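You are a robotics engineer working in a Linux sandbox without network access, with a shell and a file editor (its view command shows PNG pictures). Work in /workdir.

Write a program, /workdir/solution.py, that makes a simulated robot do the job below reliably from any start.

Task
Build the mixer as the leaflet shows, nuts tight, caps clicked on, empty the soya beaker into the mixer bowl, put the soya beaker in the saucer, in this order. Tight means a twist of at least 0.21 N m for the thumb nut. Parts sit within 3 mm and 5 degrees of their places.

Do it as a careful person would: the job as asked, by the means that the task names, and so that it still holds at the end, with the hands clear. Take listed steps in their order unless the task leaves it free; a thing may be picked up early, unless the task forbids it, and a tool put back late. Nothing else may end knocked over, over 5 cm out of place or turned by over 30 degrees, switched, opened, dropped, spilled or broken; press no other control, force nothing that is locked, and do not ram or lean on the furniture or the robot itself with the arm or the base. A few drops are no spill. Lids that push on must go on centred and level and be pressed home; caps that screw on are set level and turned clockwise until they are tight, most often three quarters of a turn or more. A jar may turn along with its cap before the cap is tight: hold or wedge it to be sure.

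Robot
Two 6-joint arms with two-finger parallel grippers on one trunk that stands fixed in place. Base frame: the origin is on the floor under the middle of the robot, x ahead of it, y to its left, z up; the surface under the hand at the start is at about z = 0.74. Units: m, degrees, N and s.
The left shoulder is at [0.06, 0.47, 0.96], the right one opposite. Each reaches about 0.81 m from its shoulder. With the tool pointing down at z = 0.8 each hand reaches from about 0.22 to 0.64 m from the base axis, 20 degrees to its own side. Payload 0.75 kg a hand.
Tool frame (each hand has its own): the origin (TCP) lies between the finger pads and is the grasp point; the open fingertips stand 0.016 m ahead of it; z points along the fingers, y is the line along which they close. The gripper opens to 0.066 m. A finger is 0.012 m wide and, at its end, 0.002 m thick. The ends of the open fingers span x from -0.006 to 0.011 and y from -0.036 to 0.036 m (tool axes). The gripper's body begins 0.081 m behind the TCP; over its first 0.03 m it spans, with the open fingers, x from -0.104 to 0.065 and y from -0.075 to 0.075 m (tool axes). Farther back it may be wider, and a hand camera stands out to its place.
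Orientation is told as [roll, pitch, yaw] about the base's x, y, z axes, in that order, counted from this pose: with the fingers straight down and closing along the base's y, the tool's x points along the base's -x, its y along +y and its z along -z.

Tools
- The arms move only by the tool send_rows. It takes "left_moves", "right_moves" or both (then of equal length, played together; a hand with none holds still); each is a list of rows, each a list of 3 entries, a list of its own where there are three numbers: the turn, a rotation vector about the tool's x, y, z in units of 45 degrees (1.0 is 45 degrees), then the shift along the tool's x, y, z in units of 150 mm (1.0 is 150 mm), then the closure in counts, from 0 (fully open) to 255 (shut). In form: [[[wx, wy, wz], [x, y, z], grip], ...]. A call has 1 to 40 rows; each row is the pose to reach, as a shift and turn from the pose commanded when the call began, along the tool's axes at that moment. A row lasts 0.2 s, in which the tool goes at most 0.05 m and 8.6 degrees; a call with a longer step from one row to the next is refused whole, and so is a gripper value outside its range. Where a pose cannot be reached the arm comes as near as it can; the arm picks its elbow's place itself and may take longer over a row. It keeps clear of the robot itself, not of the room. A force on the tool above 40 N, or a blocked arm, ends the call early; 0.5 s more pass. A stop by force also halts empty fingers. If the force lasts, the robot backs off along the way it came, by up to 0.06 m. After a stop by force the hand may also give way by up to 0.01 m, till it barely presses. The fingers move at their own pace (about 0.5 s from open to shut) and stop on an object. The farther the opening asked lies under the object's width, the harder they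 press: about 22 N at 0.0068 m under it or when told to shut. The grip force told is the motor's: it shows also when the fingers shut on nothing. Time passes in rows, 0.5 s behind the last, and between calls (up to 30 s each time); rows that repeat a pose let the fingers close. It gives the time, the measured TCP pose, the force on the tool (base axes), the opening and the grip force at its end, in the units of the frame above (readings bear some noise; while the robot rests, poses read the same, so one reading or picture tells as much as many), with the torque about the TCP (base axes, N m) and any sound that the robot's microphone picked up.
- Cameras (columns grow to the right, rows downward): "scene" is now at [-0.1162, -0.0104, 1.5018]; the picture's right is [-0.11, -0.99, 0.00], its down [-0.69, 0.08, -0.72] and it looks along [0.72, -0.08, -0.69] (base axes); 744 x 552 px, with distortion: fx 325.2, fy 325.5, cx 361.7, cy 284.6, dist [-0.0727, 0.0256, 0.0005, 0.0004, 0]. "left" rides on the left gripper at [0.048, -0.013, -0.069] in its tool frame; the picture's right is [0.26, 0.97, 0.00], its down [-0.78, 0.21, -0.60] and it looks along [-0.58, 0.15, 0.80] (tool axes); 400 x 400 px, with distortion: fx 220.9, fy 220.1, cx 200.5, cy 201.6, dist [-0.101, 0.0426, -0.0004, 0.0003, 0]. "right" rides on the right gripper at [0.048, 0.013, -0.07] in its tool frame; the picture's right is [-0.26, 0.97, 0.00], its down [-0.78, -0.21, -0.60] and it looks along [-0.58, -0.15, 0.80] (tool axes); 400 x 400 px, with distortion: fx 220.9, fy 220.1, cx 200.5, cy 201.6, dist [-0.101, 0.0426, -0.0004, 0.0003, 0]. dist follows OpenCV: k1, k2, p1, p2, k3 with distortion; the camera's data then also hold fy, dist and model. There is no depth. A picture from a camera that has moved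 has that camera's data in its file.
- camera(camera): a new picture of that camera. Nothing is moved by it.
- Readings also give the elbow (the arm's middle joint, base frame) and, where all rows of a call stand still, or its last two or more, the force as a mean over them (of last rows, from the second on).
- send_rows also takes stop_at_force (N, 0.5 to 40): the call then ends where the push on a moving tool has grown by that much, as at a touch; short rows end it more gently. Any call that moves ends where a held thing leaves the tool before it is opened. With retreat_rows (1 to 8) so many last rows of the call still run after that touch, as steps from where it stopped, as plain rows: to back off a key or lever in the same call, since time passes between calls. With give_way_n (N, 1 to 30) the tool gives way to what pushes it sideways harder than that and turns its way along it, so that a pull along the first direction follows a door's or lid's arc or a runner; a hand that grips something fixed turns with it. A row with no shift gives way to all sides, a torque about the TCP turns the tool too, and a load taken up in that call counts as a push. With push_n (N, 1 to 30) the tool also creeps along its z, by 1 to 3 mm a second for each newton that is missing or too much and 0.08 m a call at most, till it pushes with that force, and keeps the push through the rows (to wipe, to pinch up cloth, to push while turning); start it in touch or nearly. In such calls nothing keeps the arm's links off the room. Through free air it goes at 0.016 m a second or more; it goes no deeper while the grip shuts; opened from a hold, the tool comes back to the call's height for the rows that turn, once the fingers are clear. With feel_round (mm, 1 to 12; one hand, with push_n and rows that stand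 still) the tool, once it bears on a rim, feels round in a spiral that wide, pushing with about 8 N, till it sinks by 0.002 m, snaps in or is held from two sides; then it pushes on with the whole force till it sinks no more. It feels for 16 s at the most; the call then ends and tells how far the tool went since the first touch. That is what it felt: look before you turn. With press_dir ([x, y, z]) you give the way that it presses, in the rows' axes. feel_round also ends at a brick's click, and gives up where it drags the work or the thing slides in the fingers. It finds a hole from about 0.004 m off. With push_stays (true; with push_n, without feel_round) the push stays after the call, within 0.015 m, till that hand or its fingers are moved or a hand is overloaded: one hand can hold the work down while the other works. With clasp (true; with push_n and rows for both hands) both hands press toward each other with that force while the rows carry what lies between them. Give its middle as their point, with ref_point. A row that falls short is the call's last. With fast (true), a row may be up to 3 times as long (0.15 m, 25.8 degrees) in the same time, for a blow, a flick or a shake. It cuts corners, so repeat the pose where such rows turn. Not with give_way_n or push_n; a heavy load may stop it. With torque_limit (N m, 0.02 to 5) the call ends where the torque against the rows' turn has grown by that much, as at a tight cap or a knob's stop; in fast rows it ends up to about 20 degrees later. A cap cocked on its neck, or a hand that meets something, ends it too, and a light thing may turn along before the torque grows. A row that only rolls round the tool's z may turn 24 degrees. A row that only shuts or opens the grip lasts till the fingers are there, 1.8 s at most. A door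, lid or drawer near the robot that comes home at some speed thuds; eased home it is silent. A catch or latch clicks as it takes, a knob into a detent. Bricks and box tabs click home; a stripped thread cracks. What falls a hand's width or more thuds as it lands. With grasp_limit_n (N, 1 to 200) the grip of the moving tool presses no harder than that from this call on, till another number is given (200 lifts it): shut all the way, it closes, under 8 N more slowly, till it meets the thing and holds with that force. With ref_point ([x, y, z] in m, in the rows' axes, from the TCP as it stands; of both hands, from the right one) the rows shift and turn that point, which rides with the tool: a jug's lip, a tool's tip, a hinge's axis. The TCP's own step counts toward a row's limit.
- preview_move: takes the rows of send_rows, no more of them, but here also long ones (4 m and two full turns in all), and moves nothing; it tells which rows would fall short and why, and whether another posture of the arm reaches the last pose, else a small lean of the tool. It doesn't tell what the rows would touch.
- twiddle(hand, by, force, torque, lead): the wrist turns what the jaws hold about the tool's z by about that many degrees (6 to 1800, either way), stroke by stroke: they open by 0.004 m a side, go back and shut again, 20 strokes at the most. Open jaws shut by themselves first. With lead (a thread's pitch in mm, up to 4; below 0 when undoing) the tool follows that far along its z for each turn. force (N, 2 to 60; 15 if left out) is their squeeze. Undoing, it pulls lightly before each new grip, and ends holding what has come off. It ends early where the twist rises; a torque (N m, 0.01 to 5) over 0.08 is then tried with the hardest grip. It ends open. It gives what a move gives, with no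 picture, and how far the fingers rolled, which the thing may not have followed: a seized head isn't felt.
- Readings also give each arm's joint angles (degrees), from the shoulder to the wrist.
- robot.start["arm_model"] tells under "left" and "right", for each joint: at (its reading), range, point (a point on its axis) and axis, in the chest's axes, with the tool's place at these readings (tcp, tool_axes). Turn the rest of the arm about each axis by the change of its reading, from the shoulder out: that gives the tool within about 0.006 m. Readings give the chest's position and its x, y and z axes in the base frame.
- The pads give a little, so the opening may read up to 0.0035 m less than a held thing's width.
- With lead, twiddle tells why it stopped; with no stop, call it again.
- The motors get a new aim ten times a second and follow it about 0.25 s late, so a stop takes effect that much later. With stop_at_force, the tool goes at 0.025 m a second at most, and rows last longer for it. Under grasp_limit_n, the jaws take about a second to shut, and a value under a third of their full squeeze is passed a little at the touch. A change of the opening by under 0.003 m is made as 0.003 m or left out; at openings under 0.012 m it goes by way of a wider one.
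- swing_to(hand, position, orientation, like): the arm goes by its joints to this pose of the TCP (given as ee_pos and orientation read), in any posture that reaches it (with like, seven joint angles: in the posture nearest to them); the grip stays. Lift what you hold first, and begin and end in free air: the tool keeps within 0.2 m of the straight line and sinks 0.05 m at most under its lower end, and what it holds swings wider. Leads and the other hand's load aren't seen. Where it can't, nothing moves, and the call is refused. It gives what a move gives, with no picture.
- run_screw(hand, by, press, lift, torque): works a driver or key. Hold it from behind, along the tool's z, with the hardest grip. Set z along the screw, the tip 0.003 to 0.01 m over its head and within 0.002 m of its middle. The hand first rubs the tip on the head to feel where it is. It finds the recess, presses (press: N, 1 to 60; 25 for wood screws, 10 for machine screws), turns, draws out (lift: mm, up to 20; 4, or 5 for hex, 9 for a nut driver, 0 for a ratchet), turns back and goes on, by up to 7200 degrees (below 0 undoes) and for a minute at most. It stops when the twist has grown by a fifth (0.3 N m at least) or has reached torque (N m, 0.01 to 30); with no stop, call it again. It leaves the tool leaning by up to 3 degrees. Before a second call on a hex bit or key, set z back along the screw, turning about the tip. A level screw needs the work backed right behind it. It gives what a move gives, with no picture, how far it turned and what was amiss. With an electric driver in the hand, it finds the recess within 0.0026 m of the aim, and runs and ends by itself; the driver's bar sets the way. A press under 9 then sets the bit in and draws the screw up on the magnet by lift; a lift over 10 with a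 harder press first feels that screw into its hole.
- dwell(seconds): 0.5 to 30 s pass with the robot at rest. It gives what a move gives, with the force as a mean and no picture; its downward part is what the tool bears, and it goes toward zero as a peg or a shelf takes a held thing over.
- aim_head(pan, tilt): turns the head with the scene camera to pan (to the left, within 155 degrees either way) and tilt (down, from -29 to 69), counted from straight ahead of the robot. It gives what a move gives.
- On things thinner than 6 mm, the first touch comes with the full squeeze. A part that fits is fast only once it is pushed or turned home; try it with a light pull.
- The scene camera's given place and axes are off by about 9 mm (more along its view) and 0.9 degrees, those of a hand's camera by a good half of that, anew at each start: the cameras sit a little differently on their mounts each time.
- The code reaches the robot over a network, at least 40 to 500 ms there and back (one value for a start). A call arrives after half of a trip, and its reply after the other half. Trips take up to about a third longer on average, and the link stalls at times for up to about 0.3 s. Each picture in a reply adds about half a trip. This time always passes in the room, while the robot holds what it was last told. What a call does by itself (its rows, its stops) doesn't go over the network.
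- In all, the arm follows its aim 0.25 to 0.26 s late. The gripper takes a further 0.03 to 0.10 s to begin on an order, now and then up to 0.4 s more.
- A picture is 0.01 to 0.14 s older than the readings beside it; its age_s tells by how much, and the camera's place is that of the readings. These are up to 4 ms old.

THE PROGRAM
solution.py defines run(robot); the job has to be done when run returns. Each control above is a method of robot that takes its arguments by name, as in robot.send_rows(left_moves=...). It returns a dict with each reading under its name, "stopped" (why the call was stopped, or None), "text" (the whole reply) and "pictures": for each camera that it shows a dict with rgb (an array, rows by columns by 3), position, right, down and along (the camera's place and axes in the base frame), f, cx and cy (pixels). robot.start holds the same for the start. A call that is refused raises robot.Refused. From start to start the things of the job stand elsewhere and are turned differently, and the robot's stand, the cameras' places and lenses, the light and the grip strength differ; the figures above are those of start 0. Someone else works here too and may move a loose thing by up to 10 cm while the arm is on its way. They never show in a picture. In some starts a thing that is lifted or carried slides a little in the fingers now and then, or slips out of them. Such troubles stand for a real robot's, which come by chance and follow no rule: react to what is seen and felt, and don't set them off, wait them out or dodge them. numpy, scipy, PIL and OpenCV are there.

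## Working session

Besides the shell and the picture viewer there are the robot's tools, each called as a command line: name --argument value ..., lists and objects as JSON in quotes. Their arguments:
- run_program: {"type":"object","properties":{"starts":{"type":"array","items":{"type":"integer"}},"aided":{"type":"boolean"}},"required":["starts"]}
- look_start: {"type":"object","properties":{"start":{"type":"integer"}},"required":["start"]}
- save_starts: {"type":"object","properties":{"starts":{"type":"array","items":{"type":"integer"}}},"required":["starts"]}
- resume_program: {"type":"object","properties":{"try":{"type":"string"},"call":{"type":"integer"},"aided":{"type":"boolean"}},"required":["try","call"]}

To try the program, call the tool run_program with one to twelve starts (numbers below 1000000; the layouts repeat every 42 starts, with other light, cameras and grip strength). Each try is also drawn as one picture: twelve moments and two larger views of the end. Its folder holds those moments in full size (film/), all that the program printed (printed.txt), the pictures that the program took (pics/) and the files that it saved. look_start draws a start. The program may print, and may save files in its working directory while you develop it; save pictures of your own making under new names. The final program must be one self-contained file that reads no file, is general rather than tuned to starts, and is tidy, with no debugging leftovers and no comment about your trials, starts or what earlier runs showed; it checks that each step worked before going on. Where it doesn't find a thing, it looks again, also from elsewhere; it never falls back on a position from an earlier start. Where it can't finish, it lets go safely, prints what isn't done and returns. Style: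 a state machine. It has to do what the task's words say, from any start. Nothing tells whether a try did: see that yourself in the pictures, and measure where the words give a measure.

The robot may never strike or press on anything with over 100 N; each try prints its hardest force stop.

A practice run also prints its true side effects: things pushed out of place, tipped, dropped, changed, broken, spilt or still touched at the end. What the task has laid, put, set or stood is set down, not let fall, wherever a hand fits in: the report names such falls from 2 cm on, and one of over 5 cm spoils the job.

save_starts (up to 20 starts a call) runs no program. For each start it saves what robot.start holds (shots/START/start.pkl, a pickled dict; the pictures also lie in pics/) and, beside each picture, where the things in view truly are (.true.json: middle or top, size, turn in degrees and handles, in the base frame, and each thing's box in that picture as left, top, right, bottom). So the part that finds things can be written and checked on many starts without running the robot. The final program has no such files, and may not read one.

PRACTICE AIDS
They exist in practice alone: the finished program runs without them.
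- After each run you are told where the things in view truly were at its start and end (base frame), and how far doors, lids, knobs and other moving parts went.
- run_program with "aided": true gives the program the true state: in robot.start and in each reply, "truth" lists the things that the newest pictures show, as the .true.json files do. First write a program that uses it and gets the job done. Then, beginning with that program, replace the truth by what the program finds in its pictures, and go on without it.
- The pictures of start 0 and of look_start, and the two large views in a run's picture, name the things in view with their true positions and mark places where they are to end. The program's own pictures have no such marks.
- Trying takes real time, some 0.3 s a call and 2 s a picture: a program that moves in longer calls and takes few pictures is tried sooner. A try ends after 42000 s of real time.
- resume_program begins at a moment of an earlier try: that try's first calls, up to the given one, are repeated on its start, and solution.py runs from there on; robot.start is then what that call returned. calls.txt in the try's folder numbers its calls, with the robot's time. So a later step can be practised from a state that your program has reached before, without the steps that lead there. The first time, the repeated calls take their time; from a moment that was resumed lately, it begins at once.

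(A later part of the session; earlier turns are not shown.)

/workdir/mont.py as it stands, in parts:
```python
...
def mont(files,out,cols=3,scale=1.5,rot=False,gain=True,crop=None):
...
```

```bash
cd /workdir && cat dev/kin.py dev/jarm.py dev/e7.py mont.py plot.py stats.py; cat shots/0/pics/*scene.true.json 2>/dev/null | head -80; ls shots/0 shots/0/pics
```

```text
import numpy as np, pickle, cv2, time
from scipy.spatial.transform import Rotation as Rot
R0=np.diag([-1.,1,-1])
def ori(rpy): return Rot.from_euler('xyz',rpy,degrees=True).as_matrix()@R0
def rpy(R): return Rot.from_matrix(R@R0).as_euler('xyz',degrees=True)
def Rz(a): c,s=np.cos(a),np.sin(a); return np.array([[c,-s,0],[s,c,0],[0,0,1]])
def Ry(a): c,s=np.cos(a),np.sin(a); return np.array([[c,0,s],[0,1,0],[-s,0,c]])
def Rx(a): c,s=np.cos(a),np.sin(a); return np.array([[1,0,0],[0,c,-s],[0,s,c]])
L1=np.hypot(0.3,0.05955); A1=np.arctan2(0.05955,0.3); L2=0.3; L3=0.1998
SG={'right':1,'left':-1}
def shoulder(side): return np.array([0.06,-0.47*SG[side],0.96])
# q in radians, "right-handed" convention: q=(s*q1,q2,q3,s*q4,q5,s*q6)
def qread(o,side):
    j=np.radians(np.array(o[side+'_joint angles'])[[0,1,3,4,5,6]]); s=SG[side]
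    return j*np.array([s,1,1,s,1,s])
def fk(q,side,full=False):
    S=shoulder(side); A=Rz(q[0])
    E=S+A@Ry(q[1]+A1)@[0,0,L1]; B=A@Ry(q[1]+q[2]); W=E+B[:,2]*L2
    C=B@Rz(q[3]); D=C@Ry(q[4]); R=D@Rz(q[5]); p=W+R[:,2]*L3
    if not full: return p,R
    ax=np.array([[0,0,1],A[:,1],A[:,1],B[:,2],C[:,1],R[:,2]]); pt=np.array([S,S,E,W,W,W])
    J=np.vstack([np.cross(ax,p-pt).T,ax.T])
    return p,R,J,E,W
def ik(p,R,side,near):
    w=np.array(p)-R[:,2]*L3-shoulder(side); q1=np.arctan2(w[1],w[0]); r=np.hypot(w[0],w[1]); d=np.linalg.norm(w)
    if d>L1+L2-1e-4: return None
    a=np.arctan2(r,w[2])-np.arccos((L1*L1+d*d-L2*L2)/(2*L1*d))
    b=np.pi-np.arccos((L1*L1+L2*L2-d*d)/(2*L1*L2))
    q2=a-A1; q3=b+A1
    M=(Rz(q1)@Ry(q2+q3)).T@R
    best=None
    for s in (1,-1):
        q5=s*np.arccos(np.clip(M[2,2],-1,1)); q4=np.arctan2(s*M[1,2],s*M[0,2]); q6=np.arctan2(s*M[2,1],-s*M[2,0])
        q=np.array([q1,q2,q3,q4,q5,q6])
        c=np.abs(q-near).sum()
        if best is None or c<best[0]: best=(c,q)
    return best[1]
def qfit(o,side):
    q0=qread(o,side); q=q0.copy(); P=np.array(o[side+'_ee_pos']); Rm=ori(o[side+'_orientation']); El=np.array(o[side+'_elbow'])
    p,R,J,E,W=fk(q,side,True)
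    JE=np.zeros((3,6)); JE[:,0]=np.cross([0,0,1],E-shoulder(side)); JE[:,1]=np.cross(J[3:,1],E-shoulder(side))
    sa=np.radians(0.04); sp=1e-4
    A=np.vstack([J[:3]/sp,J[3:]/sa,JE/sp,np.eye(6)/sa])
    b=np.r_[(P-p)/sp,Rot.from_matrix(Rm@R.T).as_rotvec()/sa,(El-E)/sp,np.zeros(6)]
    return q+np.linalg.lstsq(A,b,rcond=None)[0]
LOG=[]
class JArm:
    def __init__(s,robot,side,p,o):
        s.r=robot; s.side=side; s.grip=0
        r=robot.swing_to(hand=side,position=p,orientation=o)
        s.q=ik(p,ori(o),side,qread(r,side)); LOG.append(('swing',side,s.q.copy(),r))
    def play(s,qs,tag='',**kw):
        p0,R0_=fk(s.q,s.side); rows=[]
        for q in qs:
            p,R=fk(q,s.side)
            rows.append([list(Rot.from_matrix(R0_.T@R).as_rotvec(degrees=True)/45),list(R0_.T@(p-p0)/0.15),s.grip])
        o=s.r.send_rows(**{s.side+'_moves':rows},**kw); s.q=np.array(qs[-1]); LOG.append((tag,s.side,np.array(qs),o))
        for k in o:
            if 'reach' in k: print(k,o[k])
        return o
    def line(s,q,hold=0,tag='',step=2.5):
        n=int(max(1,np.ceil(np.degrees(np.abs(q-s.q).max())/step)))
        return s.play([s.q+(q-s.q)*k/n for k in range(1,n+1)]+[q]*hold,tag)
LOG=[]
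CAMT={'right':np.array([0.048,0.013,-0.07]),'left':np.array([0.048,-0.013,-0.07])}
ALONG={'right':np.array([-0.577,-0.152,0.803]),'left':np.array([-0.577,0.152,0.803])}
LIM=np.radians([[-170,-100,8,-170,18,-170],[170,67,170,170,122,170]])
class JArm:
    def __init__(s,robot,side,p,o):
        s.r=robot; s.side=side; s.grip=0
        s.last=robot.swing_to(hand=side,position=p,orientation=o); s.q=ik(p,ori(o),side,qread(s.last,side))
    def play(s,qs):
        for i in range(0,len(qs),40):
            p0,R0_=fk(s.q,s.side); rows=[]
            for q in qs[i:i+40]:
                p,R=fk(q,s.side)
                rows.append([list(Rot.from_matrix(R0_.T@R).as_rotvec(degrees=True)/45),list(R0_.T@(p-p0)/0.15),s.grip])
            o=s.r.send_rows(**{s.side+'_moves':rows}); s.q=np.array(q); s.last=o
            LOG.append(('go',s.side,np.array(qs[i:i+40]),o))
            bad=[o[k] for k in o if 'reach' in k]
            if bad or o['stopped']:
                print(bad,o['stopped'],np.degrees(s.q)); s.q=qfit(o,s.side); return
    def seg(s,a,b):
        for n in range(1,200):
            qs=[a+(b-a)*k/n for k in range(n+1)]; P=[fk(q,s.side) for q in qs]
            if all(np.linalg.norm(u[0]-v[0])<0.048 and np.trace(u[1].T@v[1])>1+2*np.cos(np.radians(8.3)) for u,v in zip(P,P[1:])): return qs[1:]
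    def line(s,*qs):
        path=[];a=s.q
        for q in qs: path+=s.seg(a,q); a=q
        s.play(path)
    def ok(s,p,R):
        q=ik(p,R,s.side,np.array([0,0,1.5,0,1.5,0]))
        return q if q is not None and (q>LIM[0]).all() and (q<LIM[1]).all() else None
    def shot(s,tag=''):
        o=s.r.camera(camera=s.side); LOG.append(('cam',s.side,s.last,o,tag)); return o
    def lifted(s,q,z=0.99):
        p,R=fk(q,s.side)
        for k in range(12):
            r=s.ok(np.r_[p[:2]+(shoulder(s.side)-p)[:2]*0.02*k,max(z,p[2])],R)
            if r is not None: return r
        return q
def run(robot):
    rng=np.random.default_rng(1)
    LOG.append(('start',robot.start))
    A={'left':JArm(robot,'left',[0.33,0.42,1.08],[0,0,0]),'right':JArm(robot,'right',[0.33,-0.42,1.08],[0,0,0])}
    LOG.append(('scene',robot.camera(camera='scene')))
    T={t['name']:np.array(t['centre']) for t in LOG[-1][1]['truth'] if 'centre' in t}
    for side,N in (('right',45),('left',25)):
        a=A[side]; home=a.q.copy()
        a.line(a.ok([0.5,-0.3*SG[side],1.1],ori([0,-35,0])))
        for g in (0,60,120,170,210,255,0):
            a.grip=g; a.play([a.q]*2); a.shot('finger')
        n=0
        while n<N:
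            X=T['mixer stand']*[1,1,0]+[0,0,0.75]+rng.uniform(-1,1,3)*[0.08,0.12,0]+[-0.03,-0.05*SG[side],0]
            R=ori([rng.uniform(-25,25),rng.uniform(-35,35),rng.uniform(-130,130)])
            p=X-R@ALONG[side]*rng.uniform(0.25,0.45)-R@CAMT[side]
            q=a.ok(p,R)
            if q is None or p[2]<0.925 or p[2]>1.12 or p[0]<0.27 or abs(q[3])>1.3: continue
            if min(fk(x,side)[0][2] for x in a.seg(a.q,q))<0.92: a.line(a.lifted(a.q),a.lifted(q),q)
            else: a.line(q)
            a.shot('rand'); n+=1
            if n%9==0:
                for k in range(4):
                    a.line(q+np.radians(3)*rng.choice([-1,1],6)*[1,0.7,1,1,1,1],q); a.shot('again')
        a.line(a.lifted(a.q),home)
    pickle.dump(LOG,open('log.pkl','wb'))
import cv2,numpy as np,glob,sys
def mont(files,out,cols=3,scale=1.5,rot=False,gain=True,crop=None):
    ims=[]
    for f in files:
        im=cv2.imread(f) if isinstance(f,str) else f
        if crop: im=im[crop[1]:crop[3],crop[0]:crop[2]]
        if gain: im=np.clip(im*(200/max(60,np.percentile(im,97))),0,255).astype(np.uint8)
        im=cv2.resize(im,None,fx=scale,fy=scale,interpolation=cv2.INTER_CUBIC)
        if rot: im=cv2.rotate(im,cv2.ROTATE_180)
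        if isinstance(f,str): cv2.putText(im,f.split('/')[-1][:-4],(5,18),0,0.6,(0,255,255),2)
        ims.append(im)
    h=max(i.shape[0] for i in ims); w=max(i.shape[1] for i in ims)
    ims=[cv2.copyMakeBorder(i,0,h-i.shape[0],0,w-i.shape[1],0) for i in ims]
    while len(ims)%cols: ims.append(np.zeros_like(ims[0]))
    cv2.imwrite(out,np.vstack([np.hstack(ims[i:i+cols]) for i in range(0,len(ims),cols)]))
import cv2,numpy as np
COL=[(200,0,0),(0,0,220),(0,150,0),(0,150,220),(180,0,180),(150,150,0),(0,0,0),(120,120,120)]
def panel(series,title='',W=480,H=320,line=True):
    im=np.full((H,W,3),255,np.uint8)
    X=np.concatenate([np.asarray(s[0],float) for s in series]); Y=np.concatenate([np.asarray(s[1],float) for s in series])
    x0,x1,y0,y1=X.min(),X.max()+1e-9,Y.min(),Y.max()+1e-9
    f=lambda x,y:(int(55+(x-x0)/(x1-x0)*(W-70)),int(H-25-(y-y0)/(y1-y0)*(H-50)))
    for t in np.linspace(0,1,5):
        y=y0+t*(y1-y0); cv2.line(im,f(x0,y),f(x1,y),(225,)*3); cv2.putText(im,'%.3g'%y,(2,f(x0,y)[1]+4),0,0.38,(0,0,0))
        x=x0+t*(x1-x0); cv2.line(im,f(x,y0),f(x,y1),(225,)*3); cv2.putText(im,'%.3g'%x,(f(x,y0)[0]-12,H-8),0,0.38,(0,0,0))
    for i,s in enumerate(series):
        P=[f(x,y) for x,y in zip(s[0],s[1])]
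        for j,p in enumerate(P):
            cv2.circle(im,p,2,COL[i%8],-1)
            if line and j: cv2.line(im,P[j-1],p,COL[i%8],1)
    cv2.putText(im,title,(60,15),0,0.5,(0,0,0)); return im
def grid(ps,out,cols=3):
    ps=list(ps)
    while len(ps)%cols: ps.append(np.full_like(ps[0],255))
    cv2.imwrite(out,np.vstack([np.hstack(ps[i:i+cols]) for i in range(0,len(ps),cols)]))
import json,glob,sys,numpy as np,collections
def things(s):
    th={}
    for c in ['scene','left','right']:
        for t in json.load(open(f'shots/{s}/pics/000_{c}.true.json'))['things']:
            if 'centre' in t:
                th[(t['name'],tuple(t['centre']))]=t
    return list(th.values())
if __name__=='__main__':
  A=collections.defaultdict(list)
  for s in range(42):
    T=things(s)
    for t in T: A[t['name']].append((s,t))
  for n,l in A.items():
    c=np.array([t['centre'] for s,t in l])
    print(n,len(l),'min',c.min(0),'max',c.max(0),'sizes',set(tuple(t['size']) for s,t in l))
    print('   tilts',[(s,t['tilt'],t['foot_top_z'][0]) for s,t in l if t['tilt']!=(90 if n=='crank cap' else 0) or t['foot_top_z'][0]!=(0.748 if n=='long sleeve' else 0.74)])
    if n in('mixer stand','mixer bridge','peg board'): print('   yaw',[int(t['yaw']) for s,t in l])
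  for s in [0,42,84,4,46,88,5,47,89]:
    print(s,[(t['name'][-6:],t['centre'][:2],t['tilt']) for t in things(s) if t['name'] in('mixer stand','shaft cap','thumb nut')])
{"time_s": 0.0, "things": [{"name": "mixer stand", "centre": [0.556, -0.017, 0.808], "size": [0.29, 0.15, 0.137], "yaw": -105.0, "tilt": 0, "foot_top_z": [0.74, 0.877], "box": [287, 276, 389, 337]}, {"name": "mixer bowl", "centre": [0.595, 0.292, 0.776], "size": [0.175, 0.175, 0.072], "yaw": -59.0, "tilt": 0, "foot_top_z": [0.74, 0.812], "box": [205, 276, 265, 326]}, {"name": "mixer paddle", "centre": [0.564, -0.292, 0.807], "size": [0.116, 0.116, 0.133], "yaw": -89.0, "tilt": 0, "foot_top_z": [0.74, 0.873], "box": [409, 273, 445, 315]}, {"name": "mixer bridge", "centre": [0.347, -0.082, 0.745], "size": [0.278, 0.042, 0.01], "yaw": -88.0, "tilt": 0, "foot_top_z": [0.74, 0.75], "box": [316, 358, 420, 381]}, {"name": "long sleeve", "centre": [0.41, -0.275, 0.795], "size": [0.02, 0.02, 0.095], "yaw": -74.0, "tilt": 0, "foot_top_z": [0.748, 0.843], "box": [431, 318, 444, 346]}, {"name": "long sleeve", "centre": [0.426, -0.333, 0.795], "size": [0.02, 0.02, 0.095], "yaw": -74.0, "tilt": 0, "foot_top_z": [0.748, 0.843], "box": [448, 312, 462, 339]}, {"name": "shaft bush", "centre": [0.424, -0.541, 0.75], "size": [0.03, 0.03, 0.02], "yaw": 39.0, "tilt": 0, "foot_top_z": [0.74, 0.76], "box": [514, 324, 526, 335]}, {"name": "mixer crank", "centre": [0.577, -0.418, 0.757], "size": [0.091, 0.024, 0.034], "yaw": -145.0, "tilt": 0, "foot_top_z": [0.74, 0.774], "box": [449, 287, 476, 307]}, {"name": "thumb nut", "centre": [0.673, -0.232, 0.747], "size": [0.028, 0.028, 0.014], "yaw": -70.0, "tilt": 0, "foot_top_z": [0.74, 0.754], "box": [400, 277, 406, 285]}, {"name": "thumb nut", "centre": [0.662, -0.371, 0.747], "size":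 [0.028, 0.028, 0.014], "yaw": 37.0, "tilt": 0, "foot_top_z": [0.74, 0.754]}, {"name": "shaft cap", "centre": [0.419, -0.085, 0.748], "size": [0.018, 0.018, 0.016], "yaw": 121.0, "tilt": 0, "foot_top_z": [0.74, 0.756], "box": [363, 342, 370, 350]}, {"name": "crank cap", "centre": [0.36, -0.355, 0.759], "size": [0.022, 0.022, 0.038], "yaw": 31.0, "tilt": 90, "foot_top_z": [0.748, 0.77], "box": [460, 345, 476, 360]}, {"name": "soya beaker", "centre": [0.392, 0.174, 0.783], "size": [0.058, 0.057, 0.085], "yaw": 32.0, "tilt": 0, "foot_top_z": [0.74, 0.825], "box": [256, 336, 283, 372]}, {"name": "saucer", "top": [0.392, 0.325, 0.744], "size": [0.089, 0.089], "yaw": -112.0}, {"name": "saucer", "centre": [0.392, 0.325, 0.746], "size": [0.095, 0.095, 0.012], "yaw": -112.0, "tilt": 0, "foot_top_z": [0.74, 0.752], "box": [194, 349, 238, 386]}, {"name": "peg board", "centre": [0.404, -0.355, 0.753], "size": [0.21, 0.11, 0.026], "yaw": -74.0, "tilt": 0, "foot_top_z": [0.74, 0.766], "box": [420, 318, 503, 371]}]}shots/0:
pics
start.pkl

shots/0/pics:
000_left.json
000_left.png
000_left.true.json
000_right.json
000_right.png
000_right.true.json
000_scene.json
000_scene.png
000_scene.true.json
```

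View /workdir/start0/pics/000_scene.png

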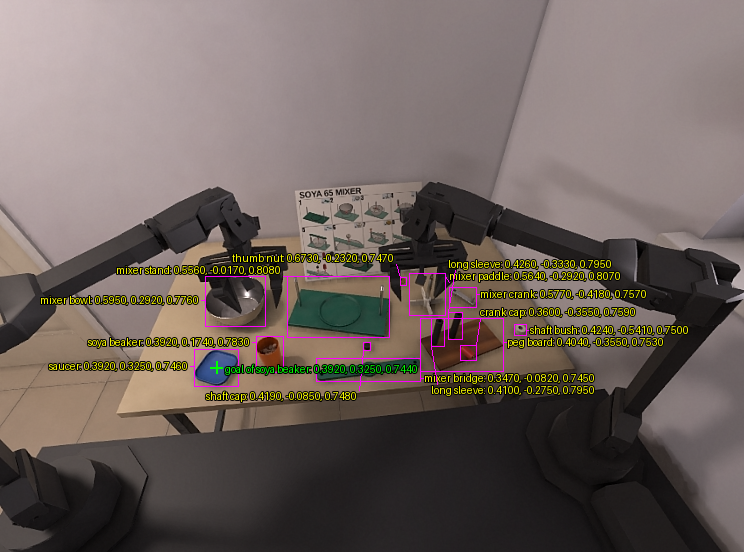

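```bash
cd /workdir && ls -lat v | head -40; ls runs/006_start0/pics | head -80; ls runs/014_start1/pics | wc -l
```

```text
total 15012
-rw-r--r-- 1 agent agent 2563621 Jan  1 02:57 a.png
drwxr-xr-x 9 agent agent    4096 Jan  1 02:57 ..
-rw-r--r-- 1 agent agent 1639244 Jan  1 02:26 c.png
drwxr-xr-x 2 agent agent    4096 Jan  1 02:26 .
-rw-r--r-- 1 agent agent 5022165 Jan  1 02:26 b.png
-rw-r--r-- 1 agent agent 3169944 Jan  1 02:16 m1.png
-rw-r--r-- 1 agent agent 2959544 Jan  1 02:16 m0.png
000_left.json
000_left.png
000_right.json
000_right.png
000_scene.json
000_scene.png
007_right.json
007_right.png
010_right.json
010_right.png
012_right.json
012_right.png
017_right.json
017_right.png
020_right.json
020_right.png
022_right.json
022_right.png
027_right.json
027_right.png
032_right.json
032_right.png
035_right.json
035_right.png
037_right.json
037_right.png
042_right.json
042_right.png
047_right.json
047_right.png
052_right.json
052_right.png
057_right.json
057_right.png
062_right.json
062_right.png
067_right.json
067_right.png
069_right.json
069_right.png
074_right.json
074_right.png
082_left.json
082_left.png
087_left.json
087_left.png
092_left.json
092_left.png
096_left.json
096_left.png
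232
```

View /workdir/v/b.png

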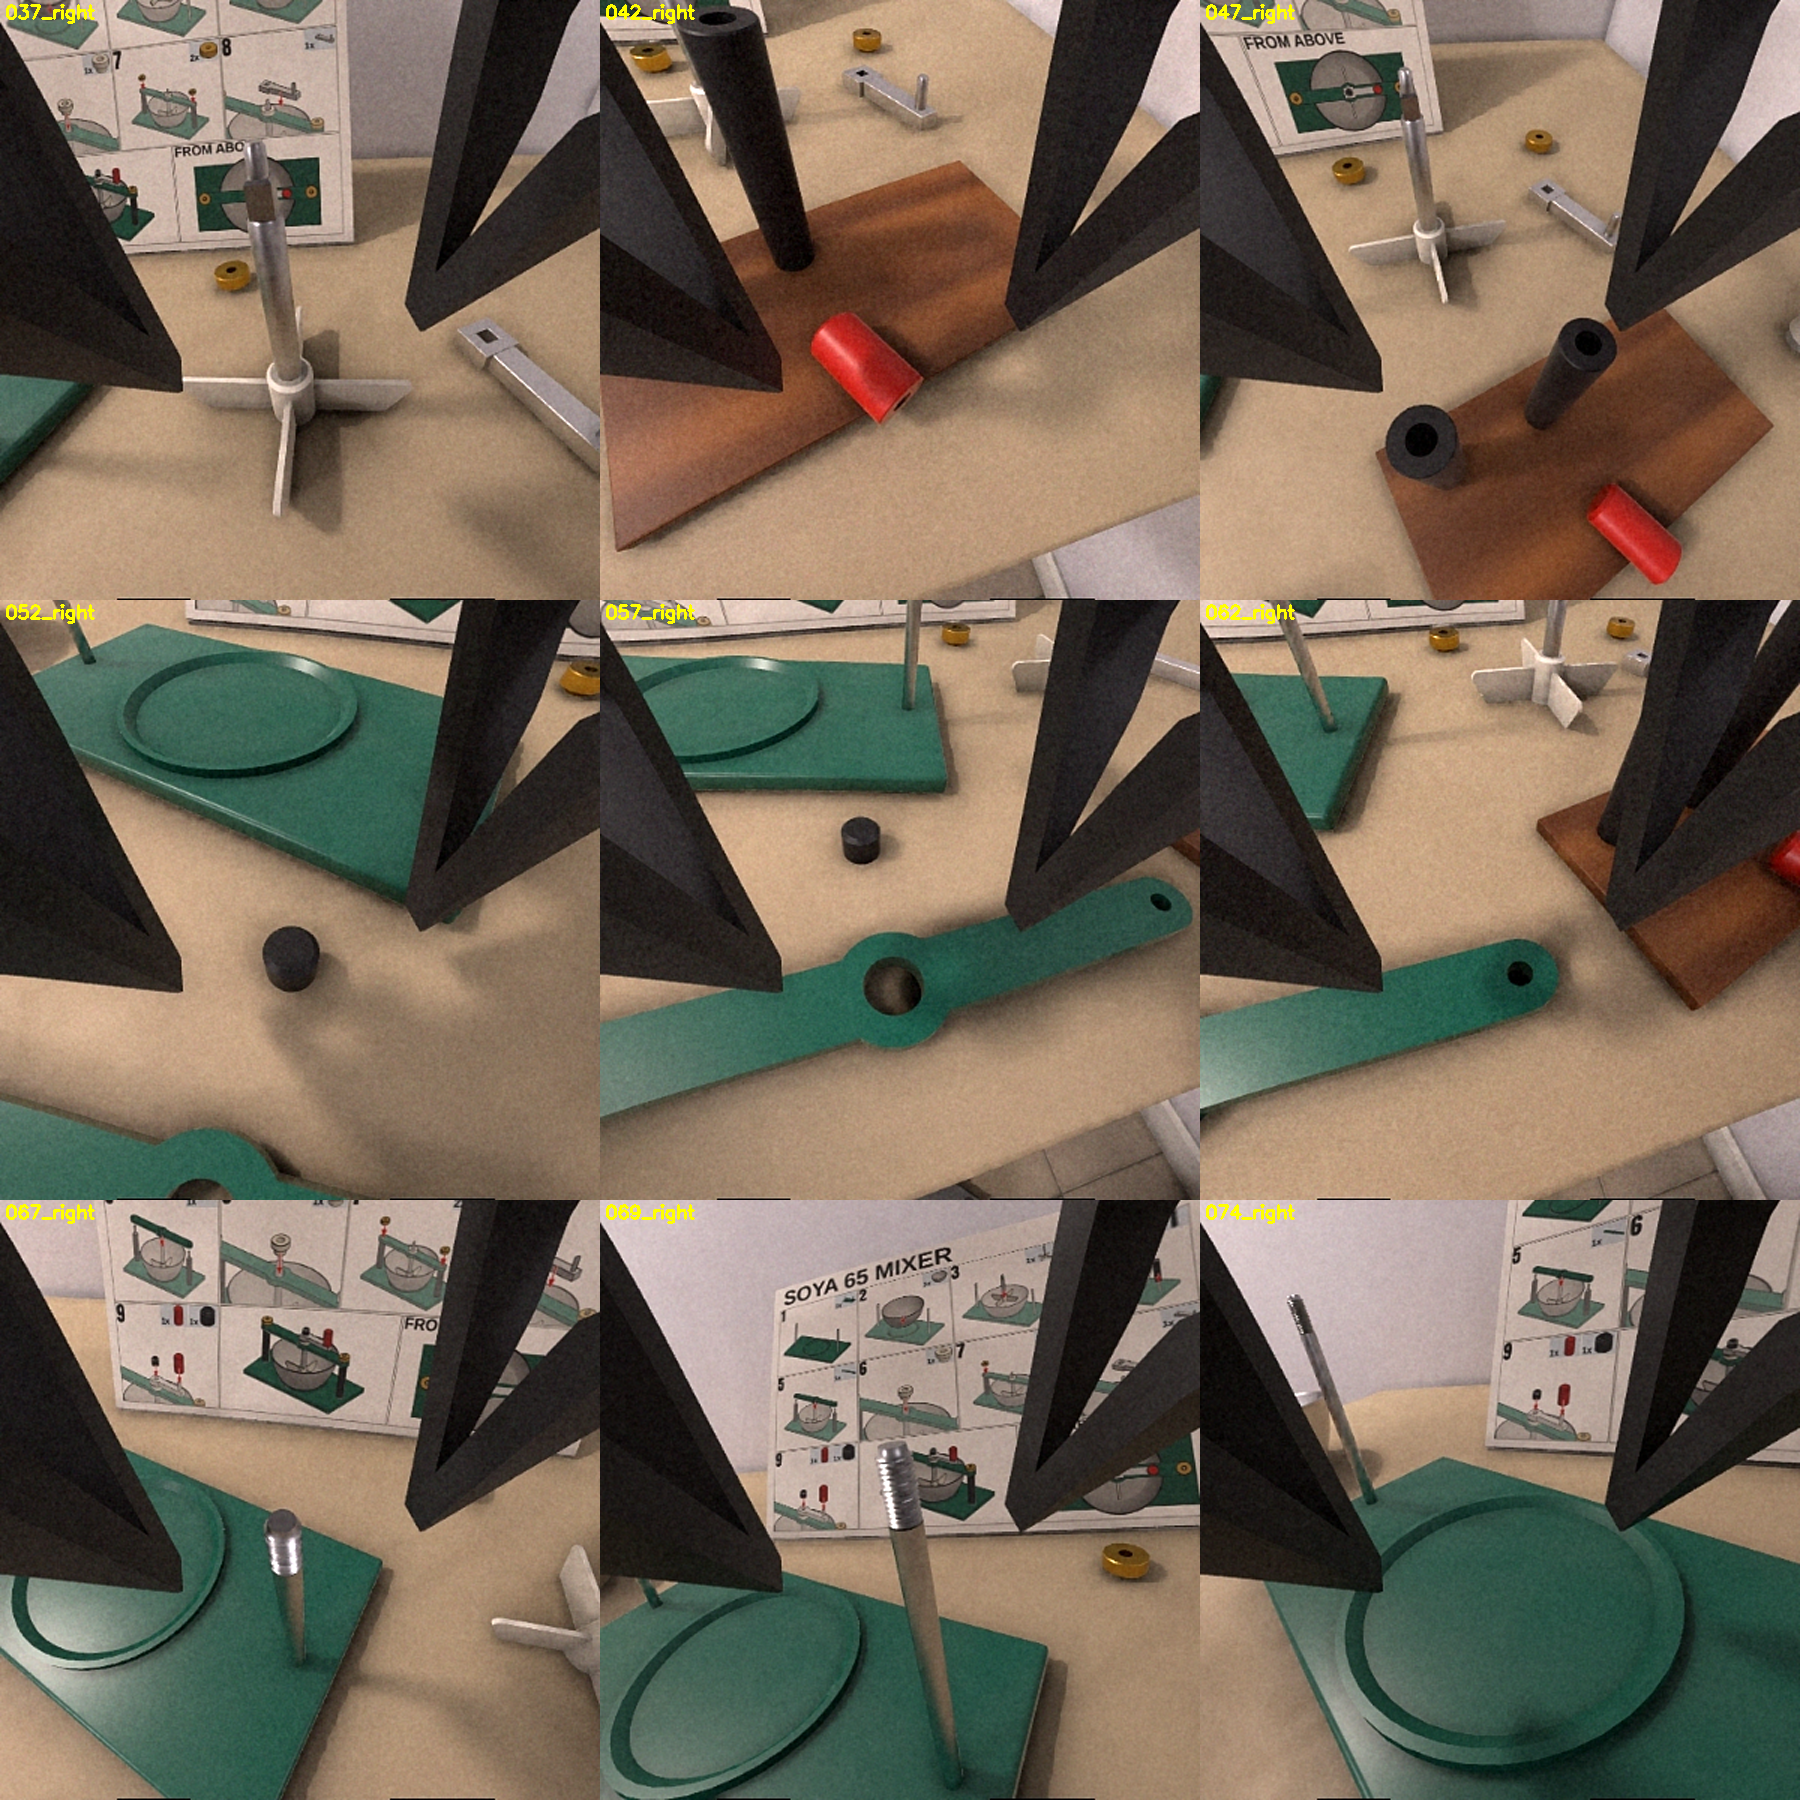

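View /workdir/v/a.png

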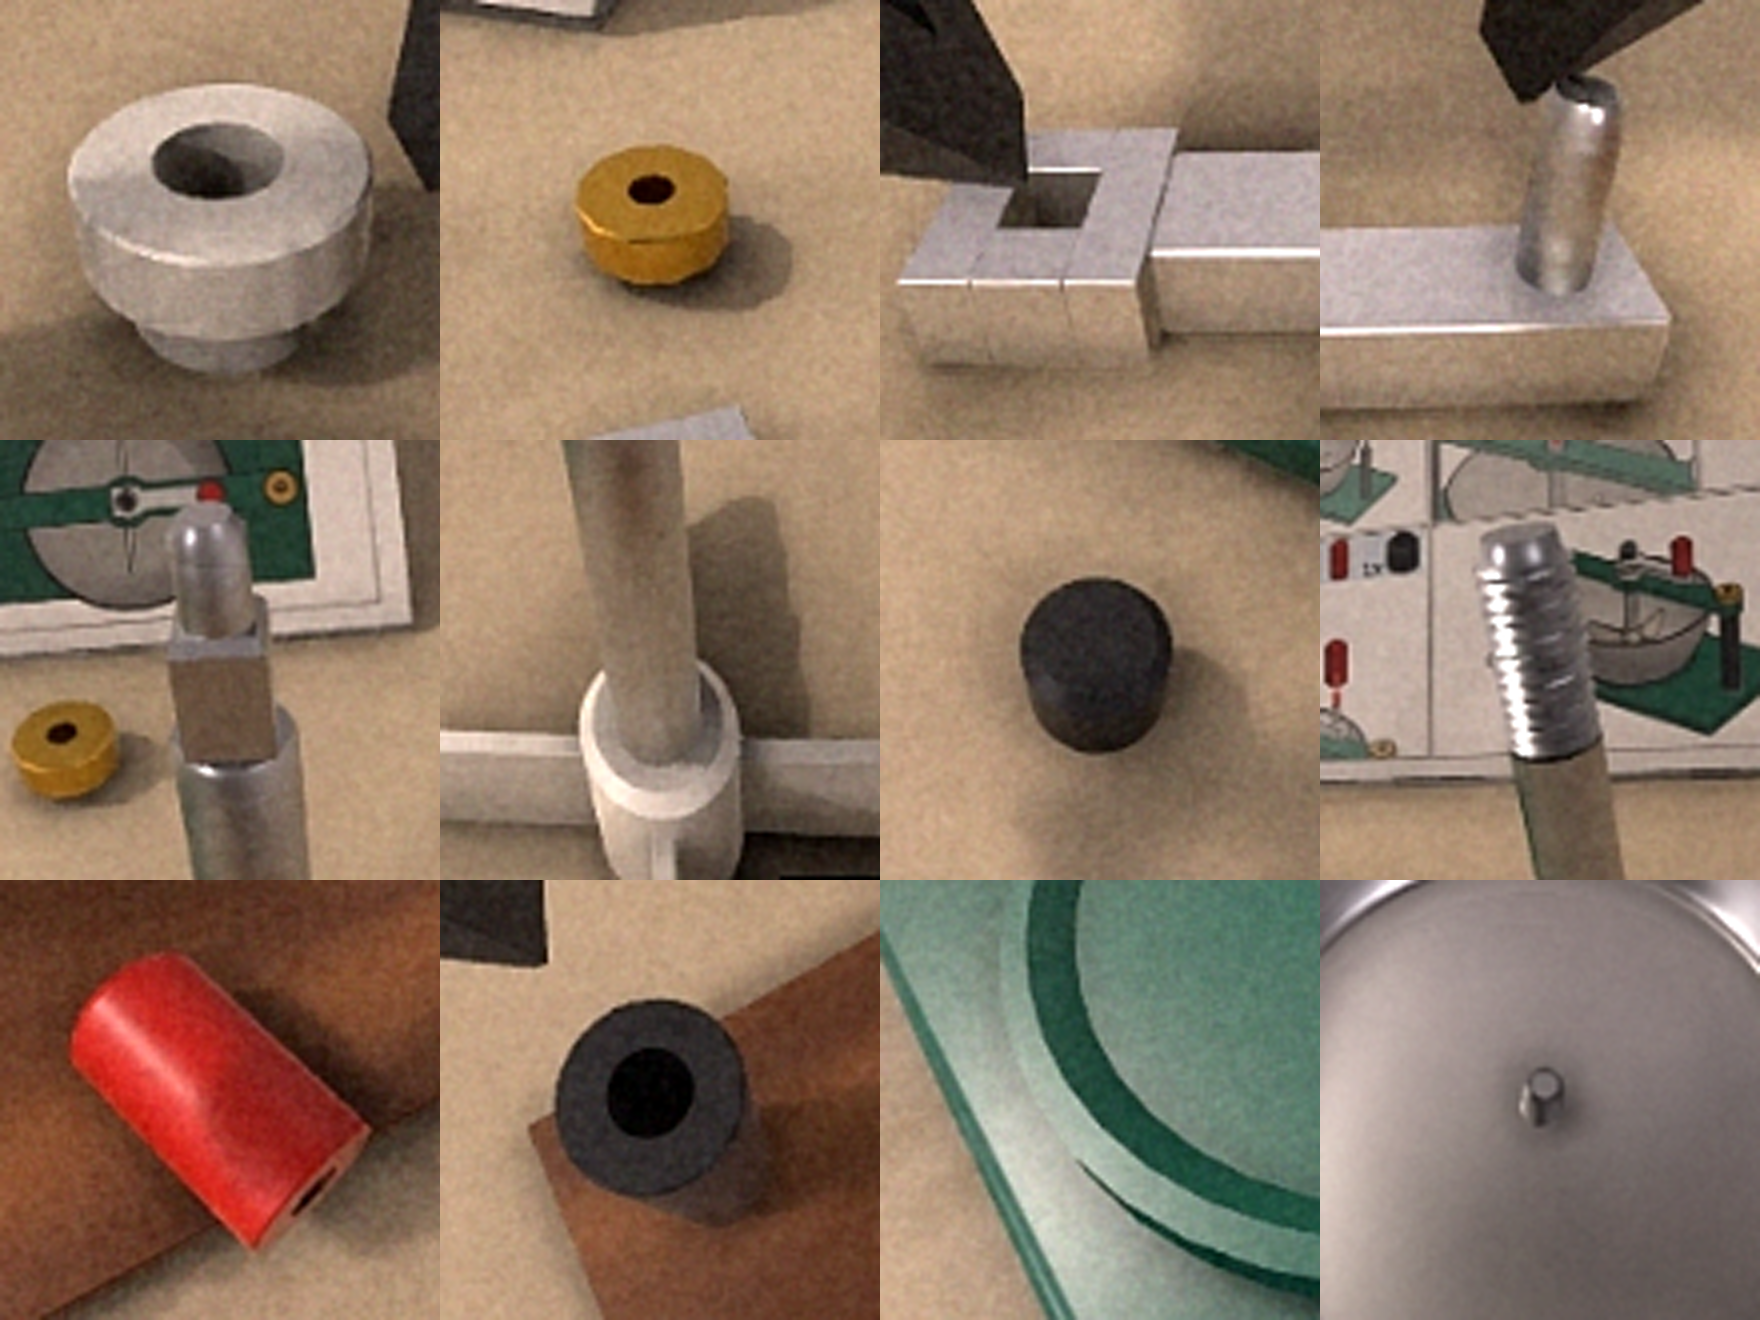

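```bash
cd /workdir && cat > t4.py <<'E'
import pickle,numpy as np,cv2
from mont import mont
ims=[]
for s in (1,7,8,17):
    L=pickle.load(open(f'runs/014_start{s}/log.pkl','rb'))
    cams=[e for e in L if e[0]=='cam']
    if s==1: print({k:(v if k!='rgb' else v.shape) for k,v in cams[0][3]['pictures']['right'].items()}); print(cams[10][3]['truth'][:2])
    for side in('right','left'):
        C=[e for e in cams if e[1]==side and e[4]=='rand']
        for e in C[:3]: ims.append(e[3]['pictures'][side]['rgb'][:,:,::-1].copy())
mont(ims,'v/a.png',cols=6,scale=0.8,rot=True,gain=False)
E
python t4.py
```

```text
{'position': array([ 0.419 , -0.2873,  1.1193]), 'right': array([0.21  , 0.9679, 0.1381]), 'down': array([ 0.3121, -0.2002,  0.9287]), 'along': array([ 0.9265, -0.1519, -0.3441]), 'f': 220.9, 'cx': 200.5, 'cy': 201.6, 'fy': 220.1, 'dist': array([-0.101 ,  0.0426, -0.0004,  0.0003,  0.    ]), 'model': 'radial', 'age_s': 0.123, 'rgb': (400, 400, 3)}
[{'name': 'mixer stand', 'centre': [0.44, -0.045, 0.808], 'size': [0.29, 0.15, 0.137], 'yaw': -90.0, 'tilt': 0, 'foot_top_z': [0.74, 0.877]}, {'name': 'mixer bowl', 'centre': [0.573, 0.257, 0.776], 'size': [0.175, 0.175, 0.072], 'yaw': 89.0, 'tilt': 0, 'foot_top_z': [0.74, 0.812]}]
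```

View /workdir/v/a.png

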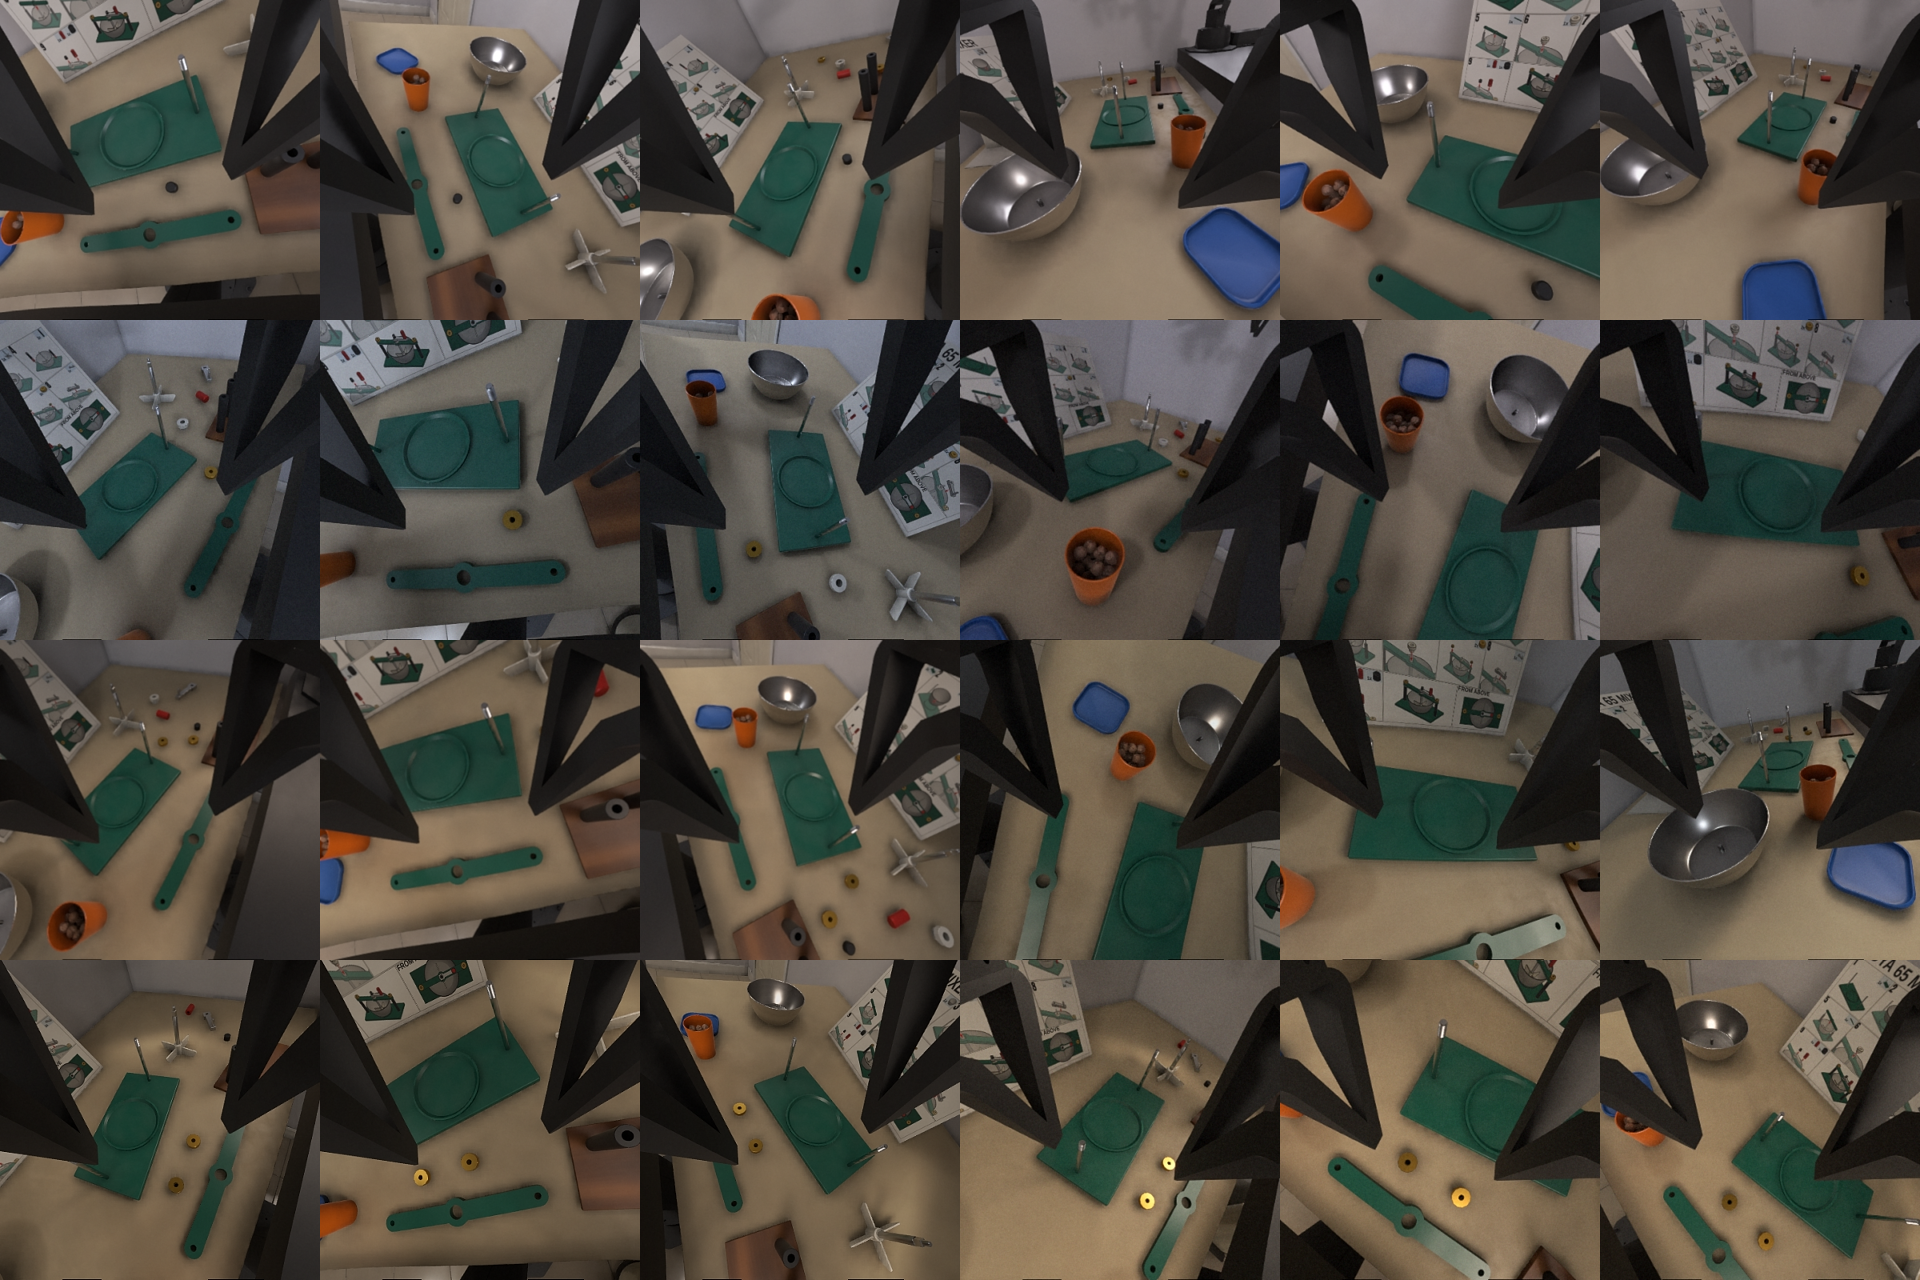

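```bash
cd /workdir && cat > t5.py <<'E'
import pickle,numpy as np,cv2
from mont import mont
ims=[]
for s in (1,):
    L=pickle.load(open(f'runs/014_start{s}/log.pkl','rb'))
    cams=[e for e in L if e[0]=='cam']
    for side in('right','left'):
        C=[e for e in cams if e[1]==side and e[4]=='finger']
        for i in (0,2,4):
            e=C[i]; im=e[3]['pictures'][side]['rgb'][:,:,::-1].astype(float)
            im=(255*np.clip(im/160,0,1)**0.6).astype(np.uint8)
            im=cv2.resize(im,None,fx=1.6,fy=1.6,interpolation=cv2.INTER_CUBIC)
            for t in range(0,400,50):
                cv2.putText(im,str(t),(int(t*1.6),10),0,0.4,(0,255,255));cv2.putText(im,str(t),(0,int(t*1.6)+4),0,0.4,(0,255,255))
                for u in range(0,400,50): cv2.circle(im,(int(t*1.6),int(u*1.6)),1,(0,255,255),-1)
            ims.append(im); print(side,e[2][side+'_finger_gap'])
mont(ims,'v/a.png',cols=3,scale=1,gain=False)
E
python t5.py
```

```text
right 0.066
right 0.0351
right 0.012
left 0.066
left 0.0351
left 0.012
```

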